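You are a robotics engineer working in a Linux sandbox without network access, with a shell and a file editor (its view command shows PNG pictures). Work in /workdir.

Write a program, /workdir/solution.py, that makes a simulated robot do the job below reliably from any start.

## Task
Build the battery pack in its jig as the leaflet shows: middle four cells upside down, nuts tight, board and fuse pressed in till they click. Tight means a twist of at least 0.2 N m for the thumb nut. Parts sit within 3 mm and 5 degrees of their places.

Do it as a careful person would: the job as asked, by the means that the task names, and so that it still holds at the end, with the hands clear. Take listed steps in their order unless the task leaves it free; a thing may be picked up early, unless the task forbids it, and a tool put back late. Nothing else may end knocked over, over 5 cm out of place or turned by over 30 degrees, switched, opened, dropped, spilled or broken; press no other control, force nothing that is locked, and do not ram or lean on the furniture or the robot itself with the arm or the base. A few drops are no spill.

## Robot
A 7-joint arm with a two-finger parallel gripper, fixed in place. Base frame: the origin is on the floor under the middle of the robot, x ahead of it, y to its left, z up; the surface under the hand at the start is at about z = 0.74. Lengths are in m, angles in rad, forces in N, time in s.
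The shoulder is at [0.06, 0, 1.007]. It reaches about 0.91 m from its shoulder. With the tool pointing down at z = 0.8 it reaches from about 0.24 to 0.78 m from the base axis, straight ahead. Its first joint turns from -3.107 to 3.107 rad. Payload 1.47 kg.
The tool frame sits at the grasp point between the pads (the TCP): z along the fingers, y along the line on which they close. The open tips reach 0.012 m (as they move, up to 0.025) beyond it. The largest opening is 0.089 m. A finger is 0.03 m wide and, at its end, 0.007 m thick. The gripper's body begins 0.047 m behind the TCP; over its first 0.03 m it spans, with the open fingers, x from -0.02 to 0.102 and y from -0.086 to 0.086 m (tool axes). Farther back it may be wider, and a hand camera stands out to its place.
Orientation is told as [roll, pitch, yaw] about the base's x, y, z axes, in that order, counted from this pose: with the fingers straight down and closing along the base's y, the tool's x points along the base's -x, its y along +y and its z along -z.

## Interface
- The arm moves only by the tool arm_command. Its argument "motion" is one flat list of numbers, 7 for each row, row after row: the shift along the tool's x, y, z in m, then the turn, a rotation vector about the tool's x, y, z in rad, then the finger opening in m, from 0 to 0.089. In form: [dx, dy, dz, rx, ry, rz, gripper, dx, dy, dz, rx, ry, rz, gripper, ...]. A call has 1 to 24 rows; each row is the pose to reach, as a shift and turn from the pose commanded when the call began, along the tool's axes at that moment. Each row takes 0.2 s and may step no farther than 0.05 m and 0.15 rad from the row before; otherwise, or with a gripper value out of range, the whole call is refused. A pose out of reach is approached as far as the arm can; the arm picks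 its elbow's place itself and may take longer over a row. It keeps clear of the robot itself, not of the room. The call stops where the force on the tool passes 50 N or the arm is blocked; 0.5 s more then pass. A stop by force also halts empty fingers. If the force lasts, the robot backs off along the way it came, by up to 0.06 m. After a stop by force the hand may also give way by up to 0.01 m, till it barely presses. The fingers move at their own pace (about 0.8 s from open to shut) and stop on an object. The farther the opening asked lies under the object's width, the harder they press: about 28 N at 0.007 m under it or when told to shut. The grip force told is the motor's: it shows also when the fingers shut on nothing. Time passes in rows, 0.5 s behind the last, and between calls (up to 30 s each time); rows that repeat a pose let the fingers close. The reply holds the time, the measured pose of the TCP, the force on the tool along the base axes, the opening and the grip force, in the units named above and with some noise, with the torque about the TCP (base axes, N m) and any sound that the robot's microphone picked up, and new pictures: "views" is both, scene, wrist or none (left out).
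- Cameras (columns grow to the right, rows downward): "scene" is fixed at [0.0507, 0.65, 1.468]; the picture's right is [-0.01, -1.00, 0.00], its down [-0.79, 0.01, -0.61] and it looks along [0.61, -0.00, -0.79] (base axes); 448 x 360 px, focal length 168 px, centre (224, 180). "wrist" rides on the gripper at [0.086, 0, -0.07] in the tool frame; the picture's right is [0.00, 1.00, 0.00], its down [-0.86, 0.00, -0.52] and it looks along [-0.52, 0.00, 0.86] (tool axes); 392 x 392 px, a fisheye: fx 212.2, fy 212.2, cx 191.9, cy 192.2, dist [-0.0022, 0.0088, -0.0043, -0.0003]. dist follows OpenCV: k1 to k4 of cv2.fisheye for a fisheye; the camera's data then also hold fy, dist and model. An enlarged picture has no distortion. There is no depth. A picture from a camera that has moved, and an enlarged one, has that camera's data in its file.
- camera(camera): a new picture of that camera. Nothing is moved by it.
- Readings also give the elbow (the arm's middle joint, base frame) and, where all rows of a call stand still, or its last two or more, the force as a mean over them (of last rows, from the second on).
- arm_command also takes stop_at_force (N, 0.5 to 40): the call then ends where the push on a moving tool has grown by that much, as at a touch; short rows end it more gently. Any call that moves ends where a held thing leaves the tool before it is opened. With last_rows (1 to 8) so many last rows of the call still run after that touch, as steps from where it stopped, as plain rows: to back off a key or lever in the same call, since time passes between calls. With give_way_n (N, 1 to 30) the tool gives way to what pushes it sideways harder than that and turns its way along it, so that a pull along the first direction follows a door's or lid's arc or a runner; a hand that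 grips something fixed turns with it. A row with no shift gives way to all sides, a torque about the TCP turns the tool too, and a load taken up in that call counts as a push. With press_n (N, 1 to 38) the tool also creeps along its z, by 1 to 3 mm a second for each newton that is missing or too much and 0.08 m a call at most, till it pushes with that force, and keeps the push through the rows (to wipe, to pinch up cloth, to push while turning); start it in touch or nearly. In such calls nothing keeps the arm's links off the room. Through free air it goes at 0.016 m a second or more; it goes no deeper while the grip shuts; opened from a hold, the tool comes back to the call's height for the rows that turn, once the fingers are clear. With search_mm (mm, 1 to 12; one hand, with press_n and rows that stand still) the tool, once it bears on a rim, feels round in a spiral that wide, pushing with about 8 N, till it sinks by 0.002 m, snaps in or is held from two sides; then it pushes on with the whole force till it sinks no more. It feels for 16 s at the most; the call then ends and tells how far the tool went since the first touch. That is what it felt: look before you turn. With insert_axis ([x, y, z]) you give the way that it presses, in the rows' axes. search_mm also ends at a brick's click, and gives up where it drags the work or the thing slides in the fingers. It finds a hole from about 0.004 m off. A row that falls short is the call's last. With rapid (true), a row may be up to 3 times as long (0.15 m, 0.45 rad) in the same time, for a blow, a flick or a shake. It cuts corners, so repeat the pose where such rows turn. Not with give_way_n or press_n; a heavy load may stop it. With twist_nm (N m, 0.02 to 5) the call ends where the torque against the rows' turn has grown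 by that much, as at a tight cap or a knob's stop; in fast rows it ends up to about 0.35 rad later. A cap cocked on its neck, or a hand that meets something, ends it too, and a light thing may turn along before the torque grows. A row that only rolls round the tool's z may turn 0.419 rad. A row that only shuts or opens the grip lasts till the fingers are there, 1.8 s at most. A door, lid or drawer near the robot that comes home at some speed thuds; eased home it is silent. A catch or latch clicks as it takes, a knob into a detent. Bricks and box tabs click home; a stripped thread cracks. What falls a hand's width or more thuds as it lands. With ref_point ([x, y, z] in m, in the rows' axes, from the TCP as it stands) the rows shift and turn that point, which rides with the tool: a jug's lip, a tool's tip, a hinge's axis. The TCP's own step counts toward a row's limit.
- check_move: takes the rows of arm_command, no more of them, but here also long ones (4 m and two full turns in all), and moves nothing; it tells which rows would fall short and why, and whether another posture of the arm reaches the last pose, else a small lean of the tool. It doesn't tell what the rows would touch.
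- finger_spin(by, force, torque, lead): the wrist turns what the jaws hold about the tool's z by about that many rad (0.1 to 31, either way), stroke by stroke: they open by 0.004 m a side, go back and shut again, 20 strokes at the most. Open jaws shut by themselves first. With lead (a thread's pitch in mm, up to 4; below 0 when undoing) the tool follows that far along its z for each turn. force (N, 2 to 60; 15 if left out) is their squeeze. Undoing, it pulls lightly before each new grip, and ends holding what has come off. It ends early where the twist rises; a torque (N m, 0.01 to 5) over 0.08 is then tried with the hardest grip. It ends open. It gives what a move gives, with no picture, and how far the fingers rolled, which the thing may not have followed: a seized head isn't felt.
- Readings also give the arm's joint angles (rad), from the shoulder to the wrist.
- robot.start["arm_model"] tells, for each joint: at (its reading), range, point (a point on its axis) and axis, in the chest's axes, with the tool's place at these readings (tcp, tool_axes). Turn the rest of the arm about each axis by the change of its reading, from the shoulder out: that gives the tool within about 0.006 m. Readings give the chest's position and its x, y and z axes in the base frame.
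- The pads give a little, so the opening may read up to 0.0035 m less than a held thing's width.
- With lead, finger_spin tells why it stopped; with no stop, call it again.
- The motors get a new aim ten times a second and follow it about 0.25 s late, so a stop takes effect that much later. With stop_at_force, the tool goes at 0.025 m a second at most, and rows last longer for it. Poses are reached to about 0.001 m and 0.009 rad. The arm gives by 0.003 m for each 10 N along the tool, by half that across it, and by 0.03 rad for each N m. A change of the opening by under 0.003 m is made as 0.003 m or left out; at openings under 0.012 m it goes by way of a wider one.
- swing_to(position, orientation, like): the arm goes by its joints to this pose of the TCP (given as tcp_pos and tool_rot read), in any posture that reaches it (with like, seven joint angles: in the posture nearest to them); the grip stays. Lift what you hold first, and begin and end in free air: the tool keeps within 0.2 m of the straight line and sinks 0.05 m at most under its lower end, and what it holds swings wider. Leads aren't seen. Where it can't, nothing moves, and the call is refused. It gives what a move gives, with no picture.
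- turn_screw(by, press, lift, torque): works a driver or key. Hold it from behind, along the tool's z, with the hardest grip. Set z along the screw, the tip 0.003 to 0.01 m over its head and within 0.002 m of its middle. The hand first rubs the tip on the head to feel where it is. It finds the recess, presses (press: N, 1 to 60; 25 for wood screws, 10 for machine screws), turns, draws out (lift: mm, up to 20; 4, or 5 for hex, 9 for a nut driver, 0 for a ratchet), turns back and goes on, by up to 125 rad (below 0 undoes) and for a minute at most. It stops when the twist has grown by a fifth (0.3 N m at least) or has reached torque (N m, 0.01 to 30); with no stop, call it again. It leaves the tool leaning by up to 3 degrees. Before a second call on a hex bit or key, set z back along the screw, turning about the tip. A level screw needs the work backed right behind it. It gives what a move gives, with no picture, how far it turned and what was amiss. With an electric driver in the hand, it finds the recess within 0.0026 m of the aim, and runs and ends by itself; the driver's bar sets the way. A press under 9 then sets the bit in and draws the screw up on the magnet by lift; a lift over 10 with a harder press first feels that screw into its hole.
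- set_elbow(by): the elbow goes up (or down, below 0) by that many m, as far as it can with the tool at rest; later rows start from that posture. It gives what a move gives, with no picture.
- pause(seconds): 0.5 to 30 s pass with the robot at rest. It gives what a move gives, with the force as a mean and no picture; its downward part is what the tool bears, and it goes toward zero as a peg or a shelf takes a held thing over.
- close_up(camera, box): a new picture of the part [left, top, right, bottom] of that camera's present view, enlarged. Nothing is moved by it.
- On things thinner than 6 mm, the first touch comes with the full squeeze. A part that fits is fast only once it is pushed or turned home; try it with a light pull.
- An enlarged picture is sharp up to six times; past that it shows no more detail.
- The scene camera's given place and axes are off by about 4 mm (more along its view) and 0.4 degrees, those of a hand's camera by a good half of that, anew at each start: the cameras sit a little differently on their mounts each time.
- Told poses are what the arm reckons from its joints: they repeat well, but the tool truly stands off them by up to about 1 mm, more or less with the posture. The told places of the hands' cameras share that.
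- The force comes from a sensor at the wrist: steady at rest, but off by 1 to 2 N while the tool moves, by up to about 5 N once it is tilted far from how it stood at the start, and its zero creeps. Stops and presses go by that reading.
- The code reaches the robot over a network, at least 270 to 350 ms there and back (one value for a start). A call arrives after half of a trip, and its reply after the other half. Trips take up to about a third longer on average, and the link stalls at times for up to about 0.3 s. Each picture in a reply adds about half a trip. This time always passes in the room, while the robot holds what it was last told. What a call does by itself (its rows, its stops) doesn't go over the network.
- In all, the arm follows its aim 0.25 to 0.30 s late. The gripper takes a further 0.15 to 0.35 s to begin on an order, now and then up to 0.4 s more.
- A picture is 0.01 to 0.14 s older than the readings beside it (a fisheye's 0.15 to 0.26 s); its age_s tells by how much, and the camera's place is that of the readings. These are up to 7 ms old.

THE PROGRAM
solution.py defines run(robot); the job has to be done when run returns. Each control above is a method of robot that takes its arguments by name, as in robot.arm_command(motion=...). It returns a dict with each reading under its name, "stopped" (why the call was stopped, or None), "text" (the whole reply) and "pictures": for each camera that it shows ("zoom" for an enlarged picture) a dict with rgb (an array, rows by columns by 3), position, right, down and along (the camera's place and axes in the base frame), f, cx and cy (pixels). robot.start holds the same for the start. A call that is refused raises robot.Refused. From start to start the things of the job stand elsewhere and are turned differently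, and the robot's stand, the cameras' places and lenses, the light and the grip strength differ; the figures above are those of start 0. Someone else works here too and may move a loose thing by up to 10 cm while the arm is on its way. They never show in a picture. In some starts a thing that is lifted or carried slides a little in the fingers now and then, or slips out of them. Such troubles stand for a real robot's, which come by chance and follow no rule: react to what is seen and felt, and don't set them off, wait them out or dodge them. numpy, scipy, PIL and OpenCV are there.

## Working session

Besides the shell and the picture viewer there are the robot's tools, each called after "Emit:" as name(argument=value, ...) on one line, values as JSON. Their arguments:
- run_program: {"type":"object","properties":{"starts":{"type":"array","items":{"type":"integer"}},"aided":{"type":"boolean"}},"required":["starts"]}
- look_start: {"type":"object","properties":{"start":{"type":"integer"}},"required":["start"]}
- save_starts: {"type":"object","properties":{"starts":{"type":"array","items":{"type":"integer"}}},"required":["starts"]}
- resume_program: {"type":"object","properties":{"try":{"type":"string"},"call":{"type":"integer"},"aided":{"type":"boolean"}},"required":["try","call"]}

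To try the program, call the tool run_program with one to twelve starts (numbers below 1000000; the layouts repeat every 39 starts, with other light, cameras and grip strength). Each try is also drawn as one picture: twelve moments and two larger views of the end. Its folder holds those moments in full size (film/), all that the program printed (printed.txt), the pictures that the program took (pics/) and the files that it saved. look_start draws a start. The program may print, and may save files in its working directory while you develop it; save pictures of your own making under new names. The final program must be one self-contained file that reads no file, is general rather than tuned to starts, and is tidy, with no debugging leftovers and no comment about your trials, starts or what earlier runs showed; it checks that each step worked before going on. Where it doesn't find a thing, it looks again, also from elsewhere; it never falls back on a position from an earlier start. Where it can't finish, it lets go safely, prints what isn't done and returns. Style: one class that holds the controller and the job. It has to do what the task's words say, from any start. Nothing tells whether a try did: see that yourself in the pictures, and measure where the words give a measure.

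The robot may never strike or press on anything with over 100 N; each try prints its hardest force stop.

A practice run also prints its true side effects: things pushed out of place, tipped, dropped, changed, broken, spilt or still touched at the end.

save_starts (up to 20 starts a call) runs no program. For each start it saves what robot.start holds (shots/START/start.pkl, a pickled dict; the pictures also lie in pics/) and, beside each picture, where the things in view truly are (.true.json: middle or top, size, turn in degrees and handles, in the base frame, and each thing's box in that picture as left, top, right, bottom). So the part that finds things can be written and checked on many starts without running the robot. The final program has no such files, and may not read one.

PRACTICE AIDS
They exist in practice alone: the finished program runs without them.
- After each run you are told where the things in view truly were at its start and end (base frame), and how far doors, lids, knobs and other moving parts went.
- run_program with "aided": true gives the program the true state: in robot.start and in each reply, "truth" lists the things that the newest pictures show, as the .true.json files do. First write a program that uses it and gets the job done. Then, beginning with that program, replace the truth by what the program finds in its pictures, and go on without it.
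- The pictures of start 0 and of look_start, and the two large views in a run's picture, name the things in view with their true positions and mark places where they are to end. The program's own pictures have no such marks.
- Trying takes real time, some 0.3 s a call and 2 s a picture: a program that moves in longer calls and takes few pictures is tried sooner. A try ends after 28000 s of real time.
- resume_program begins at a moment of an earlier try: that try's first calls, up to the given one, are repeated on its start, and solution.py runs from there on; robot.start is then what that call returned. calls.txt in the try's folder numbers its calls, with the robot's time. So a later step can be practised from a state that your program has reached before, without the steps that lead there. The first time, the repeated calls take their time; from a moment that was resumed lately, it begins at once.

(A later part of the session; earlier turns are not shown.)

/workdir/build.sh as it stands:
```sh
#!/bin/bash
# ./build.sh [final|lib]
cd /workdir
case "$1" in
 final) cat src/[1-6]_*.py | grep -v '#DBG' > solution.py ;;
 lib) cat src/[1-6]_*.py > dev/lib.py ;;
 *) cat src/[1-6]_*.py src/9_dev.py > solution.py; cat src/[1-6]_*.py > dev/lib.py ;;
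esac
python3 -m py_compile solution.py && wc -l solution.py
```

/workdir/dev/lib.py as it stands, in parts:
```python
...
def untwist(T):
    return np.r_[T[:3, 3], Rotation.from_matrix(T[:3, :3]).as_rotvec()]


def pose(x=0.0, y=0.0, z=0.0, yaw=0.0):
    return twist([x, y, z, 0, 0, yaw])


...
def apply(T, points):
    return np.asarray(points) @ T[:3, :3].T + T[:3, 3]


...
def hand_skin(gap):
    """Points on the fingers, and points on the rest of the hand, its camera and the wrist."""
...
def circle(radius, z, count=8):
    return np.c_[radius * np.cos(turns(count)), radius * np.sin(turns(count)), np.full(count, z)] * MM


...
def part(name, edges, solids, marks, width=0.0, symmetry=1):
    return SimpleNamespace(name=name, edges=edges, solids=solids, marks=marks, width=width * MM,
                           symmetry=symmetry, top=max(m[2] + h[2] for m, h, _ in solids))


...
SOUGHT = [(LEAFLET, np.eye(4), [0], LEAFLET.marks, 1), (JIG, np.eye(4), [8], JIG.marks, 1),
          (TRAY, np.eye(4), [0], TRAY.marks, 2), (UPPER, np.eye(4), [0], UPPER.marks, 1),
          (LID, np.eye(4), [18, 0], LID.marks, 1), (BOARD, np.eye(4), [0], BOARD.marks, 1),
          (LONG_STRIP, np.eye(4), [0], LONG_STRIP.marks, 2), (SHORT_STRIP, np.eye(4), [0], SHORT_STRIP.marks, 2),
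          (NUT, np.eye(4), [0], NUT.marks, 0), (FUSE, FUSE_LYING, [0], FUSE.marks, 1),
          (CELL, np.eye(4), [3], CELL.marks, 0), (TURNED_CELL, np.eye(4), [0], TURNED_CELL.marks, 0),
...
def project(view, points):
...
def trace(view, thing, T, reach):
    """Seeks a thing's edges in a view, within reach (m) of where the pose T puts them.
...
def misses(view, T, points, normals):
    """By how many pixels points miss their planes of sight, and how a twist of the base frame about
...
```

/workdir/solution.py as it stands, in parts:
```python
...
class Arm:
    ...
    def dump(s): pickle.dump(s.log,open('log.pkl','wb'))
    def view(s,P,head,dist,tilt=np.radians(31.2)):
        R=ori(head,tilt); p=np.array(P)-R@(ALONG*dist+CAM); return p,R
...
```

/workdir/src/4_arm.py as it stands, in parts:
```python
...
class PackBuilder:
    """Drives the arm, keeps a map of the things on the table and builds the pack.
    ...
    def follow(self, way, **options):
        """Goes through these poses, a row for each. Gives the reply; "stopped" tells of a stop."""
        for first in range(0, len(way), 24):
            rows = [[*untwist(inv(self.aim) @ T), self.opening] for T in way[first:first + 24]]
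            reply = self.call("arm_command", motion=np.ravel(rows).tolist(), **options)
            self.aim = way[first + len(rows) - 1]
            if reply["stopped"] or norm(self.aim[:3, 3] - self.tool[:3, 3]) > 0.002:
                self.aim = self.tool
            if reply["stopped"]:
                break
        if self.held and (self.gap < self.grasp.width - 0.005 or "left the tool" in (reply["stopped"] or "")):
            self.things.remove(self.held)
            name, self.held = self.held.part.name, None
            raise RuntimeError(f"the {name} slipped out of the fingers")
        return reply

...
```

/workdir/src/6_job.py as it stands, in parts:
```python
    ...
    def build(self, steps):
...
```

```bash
        return [start @ twist(step * k / count) for k in range(1, count + 1)]

    def move(self, goal, pace=0.03):
        """Goes straight to a pose through free air."""
        reply = self.follow(self.line(self.aim, goal, pace))
        if reply["stopped"] or norm(goal[:3, 3] - self.tool[:3, 3]) > 0.005:
            self.shunned.append(goal)
            raise RuntimeError(f"the arm didn't get where it should: {reply['stopped']}")

    def feel(self, goal, force=6, pace=0.003):
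        """Goes straight to a pose, or till it touches something. Gives how far it stayed short."""
        self.follow(self.line(self.aim, goal, pace), stop_at_force=force)
        return norm(goal[:3, 3] - self.tool[:3, 3])

    def settle(self, goal, within=0.00035):
        """Comes at a pose anew till it is met closely, as the arm leaves out very small steps."""
        for attempt in range(7):
            error = np.r_[goal[:2, 3] - self.tool[:2, 3], 0]
            turn = untwist(goal @ inv(self.tool))[3:]
            if norm(error) < within * (1 + attempt / 8) and norm(turn) < 0.007:
                return
            offset = self.aim[:3, 3] - goal[:3, 3] if attempt else np.zeros(3)
            aim = pose(*(offset + error * min(attempt, 1) / 3)) @ goal
            aside = pose(*(0.003 * np.sign(error)[:2]), 0.003) @ aim @ pose(yaw=0.02 * (-1) ** attempt)
            self.follow([aside, aside, aim, aim])

    def grip(self, opening):
        self.opening = float(np.clip(opening, 0, OPEN))
        self.follow([self.aim])

    def aloft(self, tool):
        """The pose over this one at which the hand and its load clear all but the leaflet."""
        tool = raised(tool, max(0.0, CRUISE - self.body(tool)[:, 2].min()))
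        inward = np.r_[self.arm.points[0, :2] - tool[:2, 3], 0]
        for way in (0, 0.01, -0.01, 0.02, -0.02, 0.04, -0.04, 0.07, -0.07):
            shifted = pose(*inward / norm(inward) * way) @ tool
            if posture(self.arm, shifted) is not None:
                return shifted
        return tool

    def swing(self, goal, splits=3):
        """Goes to a pose by the joints, by way of further poses where the direct way isn't clear."""
        joints = posture(self.arm, goal)
        if joints is None:
            raise RuntimeError("a pose is out of reach")
        way = [forward(self.arm, angles)[0] for angles in np.linspace(self.joints, joints, 17)]
        if self.is_clear(way[1:-1], 0.015):
            angles = Rotation.from_matrix(goal[:3, :3] @ FINGERS_DOWN).as_euler("xyz")
            try:
                reply = self.call("swing_to", position=goal[:3, 3].tolist(), orientation=angles.tolist(),
                                  like=joints.tolist())
            except RuntimeError:
                pass
            else:
                self.aim = self.tool if reply["stopped"] else goal
                if reply["stopped"]:
                    self.follow([self.aim])
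                    raise RuntimeError(f"a swing was stopped: {reply['stopped']}")
                return
        if not splits:
            self.shunned.append(goal)
            raise RuntimeError("there is no clear way to a pose")
        middle, shoulder = way[8].copy(), self.arm.points[0, :2]
        out = (way[0][:2, 3] + goal[:2, 3]) / 2 - shoulder
        middle[:2, 3] = shoulder + out * np.clip(norm(out), 0.42, 0.52) / norm(out)
        middle[2, 3] = max(way[0][2, 3], goal[2, 3]) + 0.02
        self.swing(self.aloft(middle), splits - 1)
        self.swing(goal, splits - 1)

    def travel(self, goal):
        """Goes to a pose: straight where it is near and the way is clear, else up, across and down."""
        near = apart(self.aim, goal) < 0.12 and angle_between(self.aim, goal) < 0.3
        if not (near and self.is_clear(self.line(self.aim, goal, 0.01), 0.006)):
            self.rise()
            self.swing(self.aloft(goal))
        if norm(untwist(inv(self.aim) @ goal)) > 1e-4:
            self.move(goal)

    def rise(self):
        over = self.aloft(self.aim)
        if over[2, 3] > self.aim[2, 3] + 0.005:
            self.move(over)

    # ------------------------------------------------------------ room for the hand

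    def body(self, tool):
        """Points on the hand and on what it holds, with the tool at this pose."""
        points = list(hand_skin(round(self.gap, 3)))
        if self.held:
            points.append(apply(inv(self.grasp.tool), self.held.part.skin))
        return apply(tool, np.vstack(points))

    def room(self, points, own=None):
        """The least distance, up to 3 cm, of these points from the table and the things on the map."""
        least = min(0.03, points[:, 2].min() - TABLE)
        for thing in self.things:
            if thing is not own and thing is not self.held:
                ends = apply(thing.pose, thing.part.corners)
                near = points[((points > ends.min(0) - least) & (points < ends.max(0) + least)).all(1)]
                if len(near):
                    near = apply(inv(thing.pose), near)
                    least = min(least, *[distance_to(solid, near).min() for solid in thing.part.solids])
        return least

    def is_clear(self, way, margin):
        return all(self.room(self.body(tool)) > margin for tool in way)

    def has_room(self, tool, width, spare, own=None):
        """Whether the hand, gripping this width and opened by spare, keeps clear of everything."""
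        for gap in (width + spare, width):
            fingers, rest = (apply(tool, points) for points in hand_skin(round(gap, 3)))
            if self.room(fingers + [0, 0, 0.0015], own) < 0.002 or self.room(rest, own) < 0.007:
                return False
        return True

    def reaches(self, tool):
        """Whether the arm gets to this pose and to the one from which it comes down to it."""
        if any(apart(tool, bad) < 0.02 and angle_between(tool, bad) < 0.1 for bad in self.shunned):
            return False
        low = posture(self.arm, tool)
        high = None if low is None else posture(self.arm, raised(tool, HOVER))
        return high is not None and np.abs(high - low).max() < 0.8

    def equals(self, part, T):
        """The poses that a part's symmetry makes the same as T."""
        return [T @ pose(yaw=yaw) for yaw in turns((part.symmetry or 24) if upright(T) else 1)]

    def ways_to_take(self, thing, grasps):
        """The poses of a thing, grasps and openings with which the hand can take it, best first."""
        for grasp, spare in product(grasps, (SPARE + 0.005, SPARE, SPARE - 0.006)):
            poses = sorted(self.equals(thing.part, thing.pose), key=lambda T: angle_between(T @ grasp.tool, self.aim))
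            for T in poses:
                if self.reaches(T @ grasp.tool) and self.has_room(T @ grasp.tool, grasp.width, spare, thing):
                    yield T, grasp, min(spare, SPARE)

    def free_spots(self, size):
        """Places on the mat, in easy reach, with this much room around them; the roomiest first."""
        free = self.mat.astype(np.uint8)
        for thing in self.things:
            if thing is not self.held:
                corners = (apply(thing.pose, thing.part.corners)[:, 1::-1] + MAP_REACH) / MAP_STEP
                cv2.fillConvexPoly(free, cv2.convexHull(corners.astype(np.int32)), 0)
        room = cv2.distanceTransform(free, cv2.DIST_L2, 5)[::5, ::5] * MAP_STEP
        spots, room = np.argwhere(room > size) * 5 * MAP_STEP - MAP_REACH, room[room > size]
        radius = norm(spots - self.arm.points[0, :2], axis=1)
        cost = 0.05 * norm(spots - self.jig.pose[:2, 3], axis=1) - np.minimum(room, 0.08)
        easy = (radius > 0.33) & (radius < 0.62)
        return spots[easy][cost[easy].argsort()][:60]
E
cat > src/5_see.py <<'E'

    # ------------------------------------------------------------ looking

    def view_of(self, picture):
        self.tool = camera_pose(picture) @ inv(self.mount)
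        if self.held:
            self.held.pose = self.tool @ inv(self.grasp.tool)
        view = make_view(picture, camera_pose(picture) @ self.mount_error)
        view.blockers = [(None, self.tool, hand_solids(self.gap))]
        view.blockers += [(thing, thing.pose, thing.part.solids) for thing in self.things]
        return view

    def close_up(self, points):
        """An enlarged view of the place of these points."""
        pixels = project(make_view(self.lens, self.tool @ self.mount @ self.mount_error), points)
        size = len(self.lens["rgb"])
        half = np.clip(np.ptp(pixels, axis=0).max() / 2 + 10, size / 12, size / 2 - 30)
        middle = np.clip((pixels.min(0) + pixels.max(0)) / 2, half, size - half)
        reply = self.robot.close_up(camera="wrist", box=[int(v) for v in (*middle - half, *middle + half)])
        return self.view_of(reply["pictures"]["zoom"])

    def viewpoint(self, target, heading, tilt, distance):
        """The tool's pose at which the camera looks at a point from this far."""
        tool = tool_pose(0, 0, 0, heading, tilt)
        return pose(*(target - apply(tool @ self.mount, [0, 0, distance]))) @ tool

    def covered(self, view):
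        """The pixels that show the hand, its load or the fisheye's rim."""
        size = len(view.image)
        steps = np.arange(1.5, size, 4)
        pixels, eye = np.stack(np.meshgrid(steps, steps), -1), view.camera[:3, 3]
        far = apply(view.camera, 0.5 * rays(view, pixels))
        mask = norm(pixels - view.centre, axis=-1) > view.f[0]
        for thing, T, solids in view.blockers:
            if thing is None or thing is self.held:
                for solid in solids:
                    mask |= hides(solid, apply(inv(T), eye), apply(inv(T), far))
        mask = cv2.resize(mask.astype(np.uint8), (size, size), interpolation=cv2.INTER_NEAREST)
        return cv2.dilate(mask, np.ones((7, 7), np.uint8)) > 0

    def look(self, picture=None):
        """Takes a picture and brings the map up to date with it."""
        view = self.view_of(picture or self.robot.camera(camera="wrist")["pictures"]["wrist"])
        view.plan = plan_of(view, self.covered(view))
        seen = np.argwhere(view.plan[::2, ::2] == MAT) * 2 * MM - PLAN_REACH + view.camera[:2, 3]
        self.mat[tuple(np.clip((seen + MAP_REACH) / MAP_STEP, 0, len(self.mat) - 1).astype(int).T)] = True
        view.blockers = [entry for entry in view.blockers if not entry[0] or not self.is_loose(entry[0])]
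        for part in SOUGHT:
            if part is not JIG or not self.jig:
                self.update(view, part)
                view.blockers += [(thing, thing.pose, part.solids) for thing in self.loose(part)]
        return view

    def is_loose(self, thing):
        return not thing.in_pack and thing is not self.held

    def loose(self, part):
        return [thing for thing in self.things if thing.part is part and self.is_loose(thing)]

    def add(self, part, T, score=1.0):
        self.things.append(SimpleNamespace(part=part, pose=T, score=score, in_pack=False))
        return self.things[-1]

    def update(self, view, part):
        """Moves, adds and drops the map's things of one kind by what a view shows."""
        found = []
        for score, T in candidates(view, part, TABLE + 0.018 * (part is LID), 0.45):
            T = self.grounded(view, part, T)
            if in_sight(view, apply(T, part.marks[0][0]) + [0, 0, 0.002]).mean() > 0.6:
                found.append((score, T))
        middle, size = part.corners.mean(0), np.ptp(part.corners, axis=0)[:2].max()
        for thing in self.loose(part):
            away = [norm(apply(T, middle) - apply(thing.pose, middle)) for _, T in found]
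            if away and min(away) < max(0.012, 0.15 * size):
                score, T = found.pop(int(np.argmin(away)))
                if score > 0.75 and (score > thing.score or min(away) > 0.005):
                    thing.pose, thing.score = self.refined(view, thing, T), score
            elif self.in_plain_sight(view, thing):
                self.things = [other for other in self.things if other is not thing]
                print('   gone', part.name, thing.pose[:3, 3].round(3))  #DBG
        for score, T in found:
            if score > 0.75 and not any(kind is part and apart(T, at) < 0.01 for kind, at in self.ghosts):
                thing = self.add(part, T, score)
                thing.pose = self.refined(view, thing, T)
                print('   new', part.name, round(score, 2), thing.pose[:3, 3].round(3), round(np.degrees(yaw_of(thing.pose))))  #DBG
                if part is LID and not self.loose(REST):
                    self.add(REST, thing.pose)

    def refined(self, view, thing, T):
        return fit([view], thing, T, ON_SURFACE, 0.005)[0] if len(thing.part.skin) > 100 else T

    def in_plain_sight(self, view, thing):
        points = apply(thing.pose, np.vstack([points for points, _ in thing.part.marks]))
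        way = points - view.camera[:3, 3]
        steep = norm(way[:, :2], axis=1) < -way[:, 2] * 1.1
        return (in_sight(view, points + [0, 0, 0.002], thing) & steep).mean() > 0.95

    def grounded(self, view, part, T):
        """A pose on the table, moved along the line of sight onto what the thing lies on."""
        if part in FIXED or part is LID:
            return T
        eye, seen = view.camera[:3, 3], apply(T, part.marks[0][0]).mean(0)
        for carrier in [thing for kind in (LID, UPPER, TRAY, REST) if kind is not part for thing in self.loose(kind)]:
            middle, half, _ = carrier.part.solids[0]
            height = carrier.pose[2, 3] + middle[2] + half[2] - TABLE
            shift = (eye - seen) / (eye - seen)[2] * (0.004 if carrier.part is TRAY and part is CELL else height)
            if (np.abs(apply(inv(carrier.pose), seen + shift) - middle)[:2] < half[:2]).all():
                return pose(*shift) @ T
        return T

    def measure(self, thing):
        """Measures a loose thing in a close-up. Tells whether it is what the map takes it for."""
        part, T = thing.part, thing.pose
        view, guesses = self.close_up(apply(T, part.corners)), [T]
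        if part is SHORT_STRIP:
            guesses.append(T @ CROSSWISE)
        if part is LID:
            way = view.camera[:3, 3] - T[:3, 3]
            guesses = [pose(*way / way[2] * (TABLE + height - T[2, 3])) @ T for height in (0.018, 0)]
        T, share = max((fit([view], thing, guess, ON_SURFACE) for guess in guesses), key=lambda result: result[1])
        if share < 0.7:
            tilted, more = fit([view], thing, T, ANYHOW)
            T, share = (tilted, more) if more > share + 0.15 else (T, share)
        self.debug('measure', view, thing, T, share)  #DBG
        thing.pose, thing.score = T, 2.0
        return share > 0.45

    def check_hold(self):
        """Looks at the held thing and corrects where it is taken to sit in the fingers."""
        view = self.close_up(apply(self.held.pose, self.held.part.corners))
        pinch = self.tool @ pose(z=tip_of(self.gap) - 0.006)
        slacks = ([0.0005, 0.0003, 0.0005, 0.003, 0.006, 0.004], [0.003, 0.0005, 0.004, 0.03, 0.1, 0.01])
        T, share = fit([view], self.held, self.held.pose, slacks[0], 0.002, pinch)
        for slide, turn in product((0, 0.005), (0, 8, -8)) if share < 0.75 else ():
            guess = raised(pinch @ pitch(turn) @ inv(pinch) @ self.held.pose, -slide)
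            slipped, more = fit([view], self.held, guess, slacks[1], 0.004, pinch)
            T, share = (slipped, more) if more > share + 0.05 else (T, share)
        self.debug('hold', view, self.held, T, share, pinch)  #DBG
        self.held.pose, self.grasp = T, SimpleNamespace(tool=inv(T) @ self.tool, width=self.grasp.width)
        return share > 0.4

    def sits(self, thing, target):
        """Whether a close-up shows a thing at its place in the pack."""
        view = self.close_up(apply(target, thing.part.corners))
        T, share = fit([view], thing, target, IN_PLACE, 0.0015)
        self.debug('sits', view, thing, T, share)  #DBG
        return share > 0.5 and norm(T[:3, 3] - target[:3, 3]) < 0.002

    def survey(self, wide=False):
        """Looks over the table from a fan of places; wide, also from others, near and far."""
        shoulder = self.arm.points[0, :2]
        out = (self.jig or self.loose(JIG)[0]).pose[:2, 3] - shoulder
        fan = [(turn, 0.46, 1.0, 12) for turn in (50, 25, 0, -25, -50)]
        if wide:
            fan = [(turn, radius, 0.98, tilt) for radius, tilt, turns_ in (
                (0.56, 20, range(-60, 61, 20)), (0.34, 0, range(70, -71, -28))) for turn in turns_]
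        if wrap(self.joints[0] - np.arctan2(out[1], out[0])) < 0:
            fan.reverse()
        for turn, radius, height, tilt in fan:
            azimuth = np.arctan2(out[1], out[0]) + np.radians(turn)
            tool = tool_pose(*shoulder + radius * np.array([np.cos(azimuth), np.sin(azimuth)]), height, azimuth, tilt)
            if self.reaches(tool) and self.is_clear([tool], 0.025):
                self.travel(tool)
                self.look()

    def find_jig(self):
        """Looks for the jig, first where the mat shows, then farther and farther round."""
        self.look(self.lens)
        shoulder = self.arm.points[0, :2]
        for turn in (0, 0, 25, -25, 50, -50, 80, -80, 110, -110):
            known = [thing.pose[:2, 3] for thing in self.loose(JIG)] or np.argwhere(self.mat) * MAP_STEP - MAP_REACH
            out = (np.mean(known, 0) if len(known) else self.tool[:2, 3]) - shoulder
            azimuth = np.arctan2(out[1], out[0]) + np.radians(turn)
            self.travel(tool_pose(*shoulder + 0.42 * np.array([np.cos(azimuth), np.sin(azimuth)]), 1.04, azimuth, 22))
            self.look()
            if self.loose(JIG) and self.loose(LEAFLET):
                return
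        if not self.loose(JIG):
            raise RuntimeError("the jig isn't to be seen")

    def calibrate(self):
        """Measures the jig from several sides, and with it how the camera sits on its mount."""
        jig = max(self.loose(JIG), key=lambda thing: thing.score)
        middle, views = apply(jig.pose, [0, 0, 0.03]), []
        out = middle[:2] - self.arm.points[0, :2]
        self.mount_error = np.eye(4)
        for turn, tilt in ((-2.7, 0), (-1.6, 0), (0, 30), (0, -12), (1.6, 0), (2.7, 0)):
            tool = self.viewpoint(middle, np.arctan2(out[1], out[0]) + turn, tilt, 0.25)
            if self.reaches(tool) and self.is_clear([tool], 0.02):
                self.travel(tool)
                views.append(self.close_up(apply(jig.pose, grid((-112, 112), (-28, 28), [26]))))
        T, error, share = fit_mount(views, jig)
        for view in views: self.debug('jig', view, jig, T, share)  #DBG
        if len(views) < 3 or share < 0.4:
            raise RuntimeError("the jig couldn't be measured")
        self.things = [thing for thing in self.things if thing.part is not JIG or thing is jig]
        self.jig, self.mount_error, jig.pose, jig.in_pack = jig, error, T, True
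E
cat > src/6_job.py <<'E'

    # ------------------------------------------------------------ handling

    def find(self, *parts):
        """The loose things of these kinds, the surest first; looks round for them if none is known."""
        for search in range(4):
            known = [thing for part in parts for thing in self.loose(part)]
            if known:
                return sorted(known, key=lambda thing: -thing.score)
            if search == 2:
                self.ghosts = []
            if search < 3:
                self.grip(OPEN)
                self.survey(wide=search > 0)
        raise RuntimeError(f"no {parts[0].name} is to be seen")

    def confirm(self, thing):
        """Makes sure from where the hand is that a thing lies where the map has it, and measures it."""
        self.look()
        if not any(other is thing for other in self.things):
            raise RuntimeError(f"the {thing.part.name} isn't where it was")
        if not self.measure(thing):
            self.things = [other for other in self.things if other is not thing]
            self.ghosts.append((thing.part, thing.pose))
            raise RuntimeError(f"what looked like a {thing.part.name} is none")

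    def take(self, thing, grasps):
        """Picks a thing up. Tells whether there was room for one of these grasps."""
        for looks in range(5):
            way = next(self.ways_to_take(thing, grasps), None)
            if way is None:
                return False
            thing.pose, grasp, spare = way
            tool = thing.pose @ grasp.tool
            if looks and apart(self.aim, tool) < 0.015 and angle_between(self.aim, tool) < 0.3:
                break
            self.opening = max(self.opening, 0.05)
            self.travel(raised(tool, HOVER))
            self.confirm(thing)
        else:
            raise RuntimeError(f"the {thing.part.name} doesn't stay put")
        self.opening = grasp.width + spare
        self.follow(self.line(self.aim, raised(tool, HOVER), 0.03) + self.line(raised(tool, HOVER), raised(tool, 0.03), 0.008))
        if self.feel(tool) > 0.002:
            self.move(raised(self.aim, HOVER))
            raise RuntimeError(f"the fingers met something on their way down to the {thing.part.name}")
        self.grip(grasp.width - 0.008)
        if not -0.0045 < self.gap - grasp.width < 0.003:
            self.grip(grasp.width + spare)
            self.move(raised(self.aim, HOVER))
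            raise RuntimeError(f"the fingers didn't close on the {thing.part.name}")
        seen = untwist(inv(self.tool) @ thing.pose @ grasp.tool)
        centred = grasp.tool @ twist(-seen * [1, 0, 1, 0, 1, 0])
        self.held, self.grasp = thing, SimpleNamespace(tool=centred, width=grasp.width)
        self.move(raised(self.aim, 0.025), 0.008)
        self.rise()
        return True

    def let_go(self, spare=0.01):
        """Opens the fingers a little and draws them up off the thing."""
        thing, self.held = self.held, None
        self.grip(self.grasp.width + spare)
        self.move(raised(self.aim, 0.02), 0.01)
        return thing

    def set_down(self, part, then):
        """Sets the held thing on a free spot of the mat as this part, so that a grasp of then fits it."""
        size = norm(apply(part.rest, part.corners)[:, :2], axis=1).max()
        self.check_hold()
        for _ in range(3):
            T = next(self.places_for(part, then, size), None)
            if T is None:
                raise RuntimeError(f"there is no free spot for the {part.name}")
            if apart(self.aim, T @ self.grasp.tool) < 0.005 and angle_between(self.aim, T @ self.grasp.tool) < 0.05:
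                break
            self.travel(raised(T @ self.grasp.tool, HOVER))
            self.look()
            self.check_hold()
            if self.has_room(T @ self.grasp.tool, self.grasp.width, 0.01) and self.room(apply(raised(T, 0.01), part.skin)) > 0.009:
                break
        tool = T @ self.grasp.tool
        self.move(raised(tool, 0.015))
        self.feel(raised(tool, -0.002), 3, 0.001)
        thing = self.let_go()
        thing.part, thing.pose = part, T
        return thing

    def places_for(self, part, then, size):
        for spot in self.free_spots(size + 0.012):
            poses = [pose(*spot, TABLE, yaw) @ part.rest for yaw in turns(12)]
            for T in sorted(poses, key=lambda T: angle_between(T @ self.grasp.tool, self.aim)):
                grasps = [(raised(T, 0.002), self.grasp)] + [(T, grasp) for grasp in then[:1]]
                if all(self.reaches(at @ grasp.tool) and self.has_room(at @ grasp.tool, grasp.width, SPARE + 0.01)
                       for at, grasp in grasps):
                    yield T

    def fetch(self, thing, grasps):
        """Takes a thing with one of these grasps; where none fits, it first moves it to a free spot."""
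        if self.take(thing, grasps):
            return
        if not self.take(thing, thing.part.rough + thing.part.grasps):
            self.inspect(thing)
            raise RuntimeError(f"there is no room to take the {thing.part.name}")
        self.set_down(thing.part, grasps)
        self.inspect(thing)
        if not self.take(thing, grasps):
            raise RuntimeError(f"there is no room to take the {thing.part.name}")

    def inspect(self, thing):
        """Goes to look at a thing from above. Of a lying cell, it also finds the plus end."""
        middle = apply(thing.pose, thing.part.corners.mean(0))
        axis = np.arctan2(thing.pose[1, 2], thing.pose[0, 2])
        headings = axis + (turns(2) if thing.part is LYING_CELL else turns(8))
        tools = [self.viewpoint(middle, heading, tilt, 0.22) for tilt in (-10, 5, 20, 35) for heading in headings]
        tools = [tool for tool in tools if self.reaches(tool) and self.is_clear([tool], 0.015)]
        if not tools:
            raise RuntimeError(f"the {thing.part.name} can't be looked at")
        self.opening = max(self.opening, 0.05)
        self.travel(tools[0])
        self.confirm(thing)
        if thing.part is LYING_CELL:
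            view = self.close_up(apply(thing.pose, thing.part.corners))
            if apply(inv(thing.pose), view.camera[:3, 3])[2] < 0.035:
                thing.pose = thing.pose @ pose(yaw=np.pi) @ UPSIDE_DOWN
            if not shows(view, apply(thing.pose, circle(7, 70, 16)), RED):
                thing.pose = thing.pose @ pose(yaw=np.pi) @ UPSIDE_DOWN
            self.debug('polarity', view, thing, thing.pose, 1)  #DBG

    def seat(self, x, y, z, yaw=0.0):
        return self.jig.pose @ pose(x * MM, y * MM, z * MM, yaw)

    def way_in(self, target):
        """The pose of the held part in the pack, and how far over it the fingers have to let go."""
        ways = []
        for T in self.equals(self.held.part, target):
            tool = T @ self.grasp.tool
            if self.reaches(tool):
                drop = next((drop for drop in np.arange(0, 0.02, MM)
                             if self.has_room(raised(tool, drop), self.grasp.width, 0.006)), None)
                if drop is not None:
                    ways.append((drop + 0.001 * abs(posture(self.arm, tool)[6]), len(ways), T, drop))
        if not ways:
            raise RuntimeError(f"there is no way to put the {self.held.part.name} in")
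        return min(ways)[2:]

    def insert(self, target, depth, within=0.00035):
        """Lowers the held part into the pack, where it first meets something at depth over its place."""
        self.check_hold()
        target, drop = self.way_in(target)
        for attempt in range(3):
            self.travel(raised(target @ self.grasp.tool, depth + 0.008))
            if not self.check_hold():
                raise RuntimeError(f"the {self.held.part.name} doesn't sit in the fingers as it should")
            over = raised(target @ self.grasp.tool, depth + 0.008)
            self.move(over)
            self.settle(over, within)
            short = self.feel(raised(self.aim, drop - depth - 0.008))
            print('   insert', self.held.part.name, 'drop', drop, 'short', round(short, 4))  #DBG
            if short > 0.0015:
                self.search()
                short = self.held.pose[2, 3] - target[2, 3] - drop
                print('   searched', round(short, 4))  #DBG
            if short < 0.0015:
                return target
            self.move(raised(self.aim, depth + 0.008 - drop - short), 0.008)
        raise RuntimeError(f"the {self.held.part.name} doesn't go in")

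    def search(self, force=8):
        self.follow([self.aim] * 5, press_n=force, search_mm=4, insert_axis=(-self.aim[2, :3]).tolist())
        self.aim = self.tool

    def leave(self, target):
        """Lets go of a part in the pack and checks that it sits at its place."""
        thing = self.let_go(0.006)
        thing.pose, thing.in_pack = target, True
        self.opening = max(self.opening, 0.05)
        self.move(raised(self.aim, 0.04))
        return self.sits(thing, target)

    # ------------------------------------------------------------ the steps

    def get_ready(self):
        self.find_jig()
        self.survey()
        self.calibrate()

    def next_cell(self, grasps):
        """A cell to go on with: one that lies, else one that stands outside the tray, else any."""
        cells = self.find(CELL, LYING_CELL)
        cells.sort(key=lambda cell: (cell.part is CELL, cell.pose[2, 3] > TABLE + 0.002, apart(cell.pose, self.jig.pose)))
        return next((cell for cell in cells if cell.part is LYING_CELL or any(self.ways_to_take(cell, grasps))), cells[0])

    def set_cell(self, x, y):
        turned = abs(x) < 25
        cell = self.next_cell(PLUS_END if turned else CELL.grasps)
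        if cell.part is CELL and turned:
            self.fetch(cell, PLUS_END)
            self.set_down(LYING_CELL, MINUS_END)
        if cell.part is LYING_CELL:
            self.inspect(cell)
            self.fetch(cell, MINUS_END if turned else PLUS_END)
        else:
            self.fetch(cell, CELL.grasps)
        target = self.insert(self.seat(x, y, 1) @ (UPSIDE_DOWN if turned else np.eye(4)), 0.07, 0.001)
        self.leave(target)

    def set_part(self, part, x, z, depth):
        self.fetch(self.find(part)[0], part.grasps)
        self.leave(self.insert(self.seat(x, 0, z), depth))

    def steps(self):
        return [("finding the jig and the parts", self.get_ready),
                *[(f"cell {k + 1}", self.set_cell, x, y) for k, (x, y) in enumerate(POCKETS)],
                ("upper cell holder", self.set_part, UPPER, 0, 62.8, 0.031),
                ("long strip", self.set_part, LONG_STRIP, -25, 72, 0.006),
                ("short strip", self.set_part, SHORT_STRIP, 50, 72, 0.006),
                ("lid", self.set_part, LID, 0, 76.8, 0.017)]

    def recover(self):
        if self.held:
            self.rise()
            self.set_down(self.held.part, [])
        self.rise()
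        self.grip(OPEN)
        self.look()

    def build(self, steps):
        for name, step, *arguments in steps:
            for attempt in range(5):
                try:
                    if attempt:
                        self.recover()
                    step(*arguments)
                    break
                except RuntimeError as trouble:
                    print(f"{name}: {trouble}")
            else:
                print("Not done:", name)
                return False
        return True


def run(robot):
    builder = PackBuilder(robot)
    builder.build(builder.steps())
E
python3 - <<'E'
p='/workdir/src/2_parts.py'; s=open(p).read()
s=s.replace('''    return SimpleNamespace(name=name, edges=edges, solids=solids, marks=marks, symmetry=symmetry, rest=rest,
                           grasps=list(grasps), rough=list(rough),
                           skin=np.vstack([skin(solid, 0.011) for solid in solids]))''','''    points = np.vstack([skin(solid, 0.011) for solid in solids])
    return SimpleNamespace(name=name, edges=edges, solids=solids, marks=marks, symmetry=symmetry, rest=rest,
                           grasps=list(grasps), rough=list(rough), skin=points,
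                           corners=np.array(list(product(*zip(points.min(0), points.max(0))))))''')
open(p,'w').write(s)
p='/workdir/src/3_vision.py'; s=open(p).read()
s=s.replace('''def plan_of(view''','''def shows(view, points, colours):
    """Whether most of these points show one of these colours."""
    pixels = project(view, points)[None].astype(np.float32)
    return (cv2.remap(colours_of(view.image), pixels, None, cv2.INTER_NEAREST) & colours > 0).mean() > 0.5


def plan_of(view''')
open(p,'w').write(s)
E
```

```text
(no output)
```

```bash
cd /workdir && python3 - <<'E'
p='src/4_arm.py'; s=open(p).read()
s=s.replace('''            self.things.remove(self.held)
''','''            self.forget(self.held)
''')
open(p,'w').write(s)
p='src/5_see.py'; s=open(p).read()
s=s.replace('''                self.things = [other for other in self.things if other is not thing]
''','''                self.forget(thing)
''')
s=s.replace('''    def update(self, view, part):''','''    def forget(self, thing):
        self.things = [other for other in self.things if other is not thing]

    def update(self, view, part):''')
open(p,'w').write(s)
p='src/6_job.py'; s=open(p).read()
s=s.replace('''            self.things = [other for other in self.things if other is not thing]
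''','''            self.forget(thing)
''')
open(p,'w').write(s)
E
cat > src/9_dev.py <<'E'


# ================================================================ DEV HARNESS
import pickle, base64, zlib, time, traceback
np.set_printoptions(suppress=True, linewidth=200, precision=4)
RESUME = None
LAST = None
HOOK = None
PARTS = {p.name: p for p in SOUGHT}


class Proxy:
    def __init__(s, robot, n=0):
        s.r, s.n, s.t, s.truth = robot, n, 0, None
        s.start, s.Refused = robot.start, robot.Refused
        s.log = open('log.txt', 'w')

    def __getattr__(s, name):
        def f(**kw):
            try:
                r = getattr(s.r, name)(**kw)
            except s.Refused as e:
                s.n += 1
                print('  REFUSED', s.n, name, str(e)[:200]); raise
            s.n += 1
            s.t = r.get('t', s.t)
            if r.get('truth') and r.get('pictures'): s.truth = r['truth']
            o = {k: v for k, v in kw.items() if k != 'motion'}
            if 'motion' in kw: o['rows'] = len(kw['motion']) // 7; o['last'] = np.round(kw['motion'][-7:], 4).tolist()
            if name == 'swing_to': o = {k: np.round(v, 3).tolist() for k, v in o.items()}
            keys = {k: v for k, v in r.items() if k not in ('text', 'pictures', 'truth', 'elbow', 'chest position', 'chest axes', 'ft_torque') and not k.startswith('joints allow') and v is not None}
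            s.log.write(f'{s.n} {name} {o} -> {keys}\n'); s.log.flush()
            extra = {k: v for k, v in keys.items() if k not in ('t', 'tcp_pos', 'tool_rot', 'contact_force', 'finger_gap', 'gripper_force', 'joint angles', 'mean force')}
            if extra and 'tcp_pos' in r: print(f'  [{s.n}] {name}', r['tcp_pos'], 'F', r['contact_force'], 'gap', r['finger_gap'], str(extra)[:330])
            return r
        return f


def debug(self, tag, view, thing, T, share, frame=None):
    P = self.robot
    d = untwist(inv(frame if frame is not None else pose(*thing.pose[:3, 3])) @ T @ inv(thing.pose) @ (frame if frame is not None else pose(*thing.pose[:3, 3])))
    msg = f'  [{P.n}] {tag} {thing.part.name} share {share:.2f} change {(d[:3] * 1000).round(1)} {np.degrees(d[3:]).round(1)}'
    mid = apply(T, thing.part.corners.mean(0))
    msg += f' at {mid.round(4)}'
    truth = P.truth['things'] if isinstance(P.truth, dict) else P.truth
    if truth:
        best = min(truth, key=lambda t: norm(np.array(t.get('centre', [9, 9, 9])) - mid))
        e = mid - best.get('centre', [9, 9, 9])
        if norm(e) < 0.03: msg += f" | vs {best['name'][:12]} {(e * 1000).round(1)} tilt {best.get('tilt')}"
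    print(msg)
    im = cv2.resize((view.image[..., ::-1] * 255).astype(np.uint8), None, fx=2, fy=2, interpolation=cv2.INTER_CUBIC)
    local, normals, found = trace(view, thing, T, 0.0005)
    if len(local):
        miss = misses(view, T, local, normals)[0]
        for (u, v), ok in zip(project(view, apply(T, local)), found & (np.abs(miss) < 0.6 + view.f[0] / 1000)):
            cv2.circle(im, (int(u * 2 + 1), int(v * 2 + 1)), 1, (255, 0, 255) if ok else (0, 255, 255), -1)
    cv2.imwrite(f'd{P.n:04d}_{tag}_{len(glob_(P.n, tag))}.jpg', im)
    pickle.dump(dict(camera=view.camera, part=thing.part.name, T=T, before=thing.pose, tool=self.tool, gap=self.gap, n=P.n, tag=tag,
                     things=[(t.part.name, t.pose, t is thing) for t in self.things]), FITS); FITS.flush()


def glob_(n, tag):
    import glob
    return glob.glob(f'd{n:04d}_{tag}_*.jpg')


PackBuilder.debug = debug


def save(b, k):
    st = {a: v for a, v in vars(b).items() if a not in ('robot', 'things', 'jig', 'held', 'ghosts')}
    st['things'] = [dict(vars(t), part=t.part.name) for t in b.things]
    st['jig'] = next((i for i, t in enumerate(b.things) if t is b.jig), None)
    st['held'] = next((i for i, t in enumerate(b.things) if t is b.held), None)
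    st['ghosts'] = [(p.name, T) for p, T in b.ghosts]
    st['lens'] = dict(b.lens, rgb=np.zeros_like(b.lens['rgb']))
    open(f'state{k:02d}.bin', 'wb').write(zlib.compress(pickle.dumps((k, b.robot.n, st))))


def run(robot):
    global FITS
    FITS = open('fits.pkl', 'wb')
    first = 0
    if RESUME:
        first, n, st = pickle.loads(zlib.decompress(base64.b64decode(RESUME)))
        b = PackBuilder.__new__(PackBuilder)
        vars(b).update(st)
        b.robot = Proxy(robot, n)
        b.things = [SimpleNamespace(**dict(t, part=PARTS[t['part']])) for t in st['things']]
        b.jig, b.held = (None if st[a] is None else b.things[st[a]] for a in ('jig', 'held'))
        b.ghosts = [(PARTS[p], T) for p, T in st['ghosts']]
    else:
        b = PackBuilder(Proxy(robot))
    if HOOK:
        return HOOK(b)
    steps = b.steps()
    for k in range(first, len(steps) if LAST is None else LAST + 1):
        save(b, k)
        print(f'== step {k} {steps[k][0]} call {b.robot.n} t {b.robot.t} cpu {time.process_time():.0f}')
        if not b.build(steps[k:k + 1]):
            break
    else:
        save(b, k + 1)
    print(f'== end call {b.robot.n} t {b.robot.t} cpu {time.process_time():.0f}')
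E
cat > mk.py <<'E'
#!/usr/bin/env python3
"mk.py [--from RUN STEP] [--last K] [--hook FILE] : dev build"
import sys,glob,base64,pickle,zlib,subprocess
a=sys.argv[1:]
lib=''.join(open(f).read() for f in sorted(glob.glob('/workdir/src/[1-6]_*.py')))
open('/workdir/dev/lib.py','w').write(lib)
s=lib+open('/workdir/src/9_dev.py').read()
if '--from' in a:
    i=a.index('--from'); run=glob.glob('/workdir/runs/%03d_*'%int(a[i+1]))[0]
    raw=open('%s/state%02d.bin'%(run,int(a[i+2])),'rb').read()
    print('resume',run.split('/')[-1],'call',pickle.loads(zlib.decompress(raw))[1])
    s=s.replace('RESUME = None','RESUME = %r'%base64.b64encode(raw))
if '--last' in a: s=s.replace('LAST = None','LAST = %d'%int(a[a.index('--last')+1]))
if '--hook' in a: s+='\n'+open(a[a.index('--hook')+1]).read()+'\nHOOK = hook\n'
open('/workdir/solution.py','w').write(s); compile(s,'solution.py','exec'); print('ok',len(s.splitlines()))
E
chmod +x mk.py; ./mk.py --last 1; python3 -c "
import time;t=time.time()
import solution;print(time.time()-t)
for p in solution.SOUGHT: print(p.name,len(p.skin),len(p.grasps),len(p.rough))
print([len(x) for x in solution.hand_skin(0.03)])"
```

```text
ok 1476
0.49479150772094727
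leaflet 9402 0 0
jig 1592 0 0
tray 534 0 0
cell 66 4 0
upper cell holder 362 190 24
clamp lid 308 124 0
lid rest 332 0 0
circuit board 178 12 38
lying cell 66 0 44
long copper strip 138 12 12
short copper strip 90 12 12
thumb nut 44 1 5
fuse 30 2 36
[632, 964]
```

Emit:
run_program(starts=[0], aided=true)

```text
start 0: the program ran to its end; ended at 409 s after 185 calls; force stops 0; side effects: cp cell4 is still touched; picture: runs/007_start0/film.png
truly, at the start (base frame, m): round cell middle [0.093, 0.596, 0.779], turned -106.0 degrees; round cell middle [0.127, 0.572, 0.779], turned -59.0 degrees; round cell middle [0.162, 0.547, 0.779], turned -12.0 degrees; round cell middle [0.196, 0.522, 0.779], turned -105.0 degrees; round cell middle [0.118, 0.63, 0.779], turned -58.0 degrees; round cell middle [0.152, 0.606, 0.779], turned -11.0 degrees; round cell middle [0.186, 0.581, 0.779], turned -104.0 degrees; round cell middle [0.22, 0.556, 0.779], turned -57.0 degrees; round cell middle [0.143, 0.664, 0.779], turned -10.0 degrees; round cell middle [0.177, 0.64, 0.779], turned -103.0 degrees; round cell middle [0.211, 0.615, 0.779], turned -56.0 degrees; round cell middle [0.245, 0.59, 0.779], turned -9.0 degrees; upper cell holder middle [0.539, 0.018, 0.747], turned 132.0 degrees; long copper strip middle [0.378, 0.516, 0.75], turned 134.0 degrees; short copper strip middle [0.393, 0.2, 0.75], turned -179.0 degrees; clamp lid middle [0.566, 0.155, 0.76], turned -38.0 degrees
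truly, at the end (base frame, m): round cell middle [0.093, 0.596, 0.779], turned -106.0 degrees; round cell middle [0.127, 0.572, 0.779], turned -59.0 degrees; round cell middle [0.162, 0.547, 0.779], turned -12.0 degrees; round cell middle [0.357, 0.434, 0.857], turned 65.0 degrees; round cell middle [0.118, 0.63, 0.779], turned -58.0 degrees; round cell middle [0.152, 0.606, 0.779], turned -11.0 degrees; round cell middle [0.186, 0.581, 0.779], turned -104.0 degrees; round cell middle [0.22, 0.556, 0.779], turned -57.0 degrees; round cell middle [0.143, 0.664, 0.779], turned -10.0 degrees; round cell middle [0.177, 0.64, 0.779], turned -103.0 degrees; round cell middle [0.211, 0.615, 0.779], turned -56.0 degrees; round cell middle [0.245, 0.59, 0.779], turned -9.0 degrees; upper cell holder middle [0.539, 0.018, 0.747], turned 132.0 degrees; long copper strip middle [0.378, 0.516, 0.75], turned 134.0 degrees; short copper strip middle [0.393, 0.2, 0.75], turned -179.0 degrees; clamp lid middle [0.566, 0.155, 0.76], turned -38.0 degrees
4362 0.8612] | vs round cell [-0.1  0.2 -0.8] tilt 0
  [153] arm_command [0.3615, 0.4369, 0.8386] F [0.0, -0.9, 0.2] gap 0.0203 {'stopped': "stopped in row 2: the force on the tool changed by as much as was asked; the commanded pose now lies on the row's line, as far along as the tool got", 'stopped in row 2': "the force on the tool changed by as much as was asked; the commanded pose now lies on the row's line, as far along as the tool got"}
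   insert cell drop 0.0 short 0.0054
  [154] arm_command [0.3608, 0.4352, 0.8364] F [1.9, 0.7, 6.3] gap 0.0207 {'the tool went since the first touch': [-0.0011, -0.0015, -0.0021]}
   searched 0.003
cell 1: the arm didn't get where it should: None
  [157] hold cell share 0.68 change [-1.2 -0.1 -1.6] [ 0.6 -1.3  0. ] at [0.3568 0.4316 0.9111] | vs round cell [-1.2 -2.4 -0.9] tilt 3
   new thumb nut 0.8 [0.47  0.201 0.74 ] 0
  [161] hold cell share 0.81 change [ 0.9  0.1 -0.6] [-0.7  4.5 -0. ] at [0.5998 0.2634 0.8349] | vs round cell [-0.2  0.4 -0.1] tilt 4
  [163] arm_command [0.6019, 0.2617, 0.8222] F [-0.2, -0.7, 0.8] gap 0.0203 {'stopped': "stopped in row 17: the force on the tool changed by as much as was asked; the commanded pose now lies on the row's line, as far along as the tool got", 'stopped in row 17': "the force on the tool changed by as much as was asked; the commanded pose now lies on the row's line, as far along as the tool got"}
  [171] measure cell share 0.97 change [-0.6  0.7  0. ] [ 0.  -0.   0.9] at [0.5994 0.2607 0.775 ] | vs round cell [-0.6  0.7  0. ] tilt 0
  [177] hold cell share 0.79 change [-0.1 -0.1  0.1] [-0.8  0.3 -0.1] at [0.5994 0.2617 0.91  ] | vs round cell [-0.6  0.7 -1. ] tilt 1
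  [180] hold cell share 0.80 change [ 0.1 -0.1 -0. ] [ 0. -0. -0.] at [0.3595 0.4357 0.8621] | vs round cell [-0.5  0.7  0.1] tilt 0
  [183] arm_command [0.3614, 0.4356, 0.8381] F [0.0, -0.9, 0.5] gap 0.0203 {'stopped': "stopped in row 2: the force on the tool changed by as much as was asked; the commanded pose now lies on the row's line, as far along as the tool got", 'stopped in row 2': "the force on the tool changed by as much as was asked; the commanded pose now lies on the row's line, as far along as the tool got"}
   insert cell drop 0.0 short 0.0052
  [184] arm_command [0.3589, 0.4331, 0.836] F [5.2, -1.8, 8.0] gap 0.0207 {'the tool went since the first touch': [-0.0017, -0.0026, -0.0019]}
   searched 0.003
cell 1: the arm didn't get where it should: None
Not done: cell 1
== end call 185 t 409.2 cpu 23
```

```bash
cd /workdir && head -70 runs/007_start0/printed.txt | cut -c1-260
```

```text
== step 0 finding the jig and the parts call 0 t 0 cpu 0
   new tray 0.78 [0.17  0.592 0.74 ] 144
   new cell 1.0 [0.094 0.595 0.744] 0
   new cell 1.0 [0.118 0.629 0.744] 0
   new cell 1.0 [0.128 0.57  0.744] 0
   new cell 1.0 [0.153 0.604 0.744] 0
   new cell 1.0 [0.162 0.546 0.744] 0
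   new cell 1.0 [0.187 0.579 0.744] 0
   new cell 1.0 [0.195 0.521 0.744] 0
   new cell 1.0 [0.22  0.554 0.744] 0
   new cell 1.0 [0.244 0.588 0.744] 0
   new cell 0.88 [0.143 0.663 0.744] 0
   new thumb nut 1.0 [0.216 0.442 0.74 ] 0
   new thumb nut 1.0 [0.263 0.328 0.74 ] 0
   new cell 1.0 [0.176 0.639 0.744] 0
   new cell 1.0 [0.209 0.615 0.744] 0
   new long copper strip 0.96 [0.376 0.516 0.74 ] 134
   new fuse 1.0 [0.464 0.154 0.742] -158
   new fuse 0.88 [0.326 0.494 0.742] -55
   new fuse 0.78 [0.614 0.565 0.742] 111
   new fuse 0.78 [0.464 0.264 0.742] 115
   new jig 0.8 [0.392 0.384 0.748] -45
   new fuse 0.78 [0.537 0.573 0.742] 109
   new upper cell holder 1.0 [0.538 0.02  0.74 ] 131
   new lid rest 0.75 [0.599 0.425 0.758] 129
   new circuit board 1.0 [0.764 0.299 0.74 ] 43
   new short copper strip 1.0 [0.393 0.202 0.74 ] 0
   gone fuse [0.614 0.565 0.742]
   gone fuse [0.537 0.573 0.742]
   new fuse 0.88 [0.661 0.069 0.742] 152
   gone long copper strip [0.376 0.516 0.74 ]
   new fuse 0.88 [0.661 0.077 0.742] 152
   new fuse 0.78 [0.672 0.096 0.742] 176
  REFUSED 13 swing_to it found no way there; nothing moved
  REFUSED 15 swing_to it found no way there; nothing moved
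  REFUSED 17 swing_to it found no way there; nothing moved
  REFUSED 19 swing_to it found no way there; nothing moved
finding the jig and the parts: there is no clear way to a pose
   gone cell [0.118 0.629 0.744]
   gone cell [0.153 0.604 0.744]
   gone cell [0.162 0.546 0.744]
   gone cell [0.187 0.579 0.744]
   gone cell [0.22  0.554 0.744]
   gone cell [0.244 0.588 0.744]
   gone cell [0.142 0.664 0.744]
   gone cell [0.176 0.639 0.744]
   gone cell [0.209 0.615 0.744]
   new cell 1.0 [0.118 0.629 0.744] 0
   new cell 1.0 [0.153 0.604 0.744] 0
   new cell 1.0 [0.162 0.546 0.744] 0
   new cell 1.0 [0.187 0.579 0.744] 0
   new cell 1.0 [0.22  0.554 0.744] 0
   new cell 1.0 [0.244 0.588 0.744] 0
   new cell 0.88 [0.143 0.663 0.744] 0
   new leaflet 1.0 [0.506 0.52  0.74 ] -49
   new cell 1.0 [0.178 0.639 0.744] 0
   new cell 1.0 [0.211 0.615 0.744] 0
   new long copper strip 0.96 [0.377 0.516 0.74 ] 134
   gone fuse [0.661 0.077 0.742]
   gone fuse [0.672 0.096 0.742]
   new fuse 0.88 [0.682 0.079 0.742] 144
   gone fuse [0.666 0.059 0.742]
   gone fuse [0.682 0.079 0.742]
   new fuse 0.78 [0.657 0.078 0.742] 158
   new fuse 0.78 [0.671 0.057 0.742] 155
   new fuse 0.78 [0.686 0.077 0.742] 164
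mount [ 0.81  0.52 -1.38  2.58  0.27 -1.3 ] own [0.32 0.14 0.16 0.09 0.2  0.04]
  [45] jig jig share 0.88 change [ 1.2 -1.1 -0.1] [0.  0.  0.1] at [0.3957 0.3823 0.7904]
  [45] jig jig share 0.88 change [ 1.2 -1.1 -0.1] [0.  0.  0.1] at [0.3957 0.3823 0.7904]
  [45] jig jig share 0.88 change [ 1.2 -1.1 -0.1] [0.  0.  0.1] at [0.3957 0.3823 0.7904]
```

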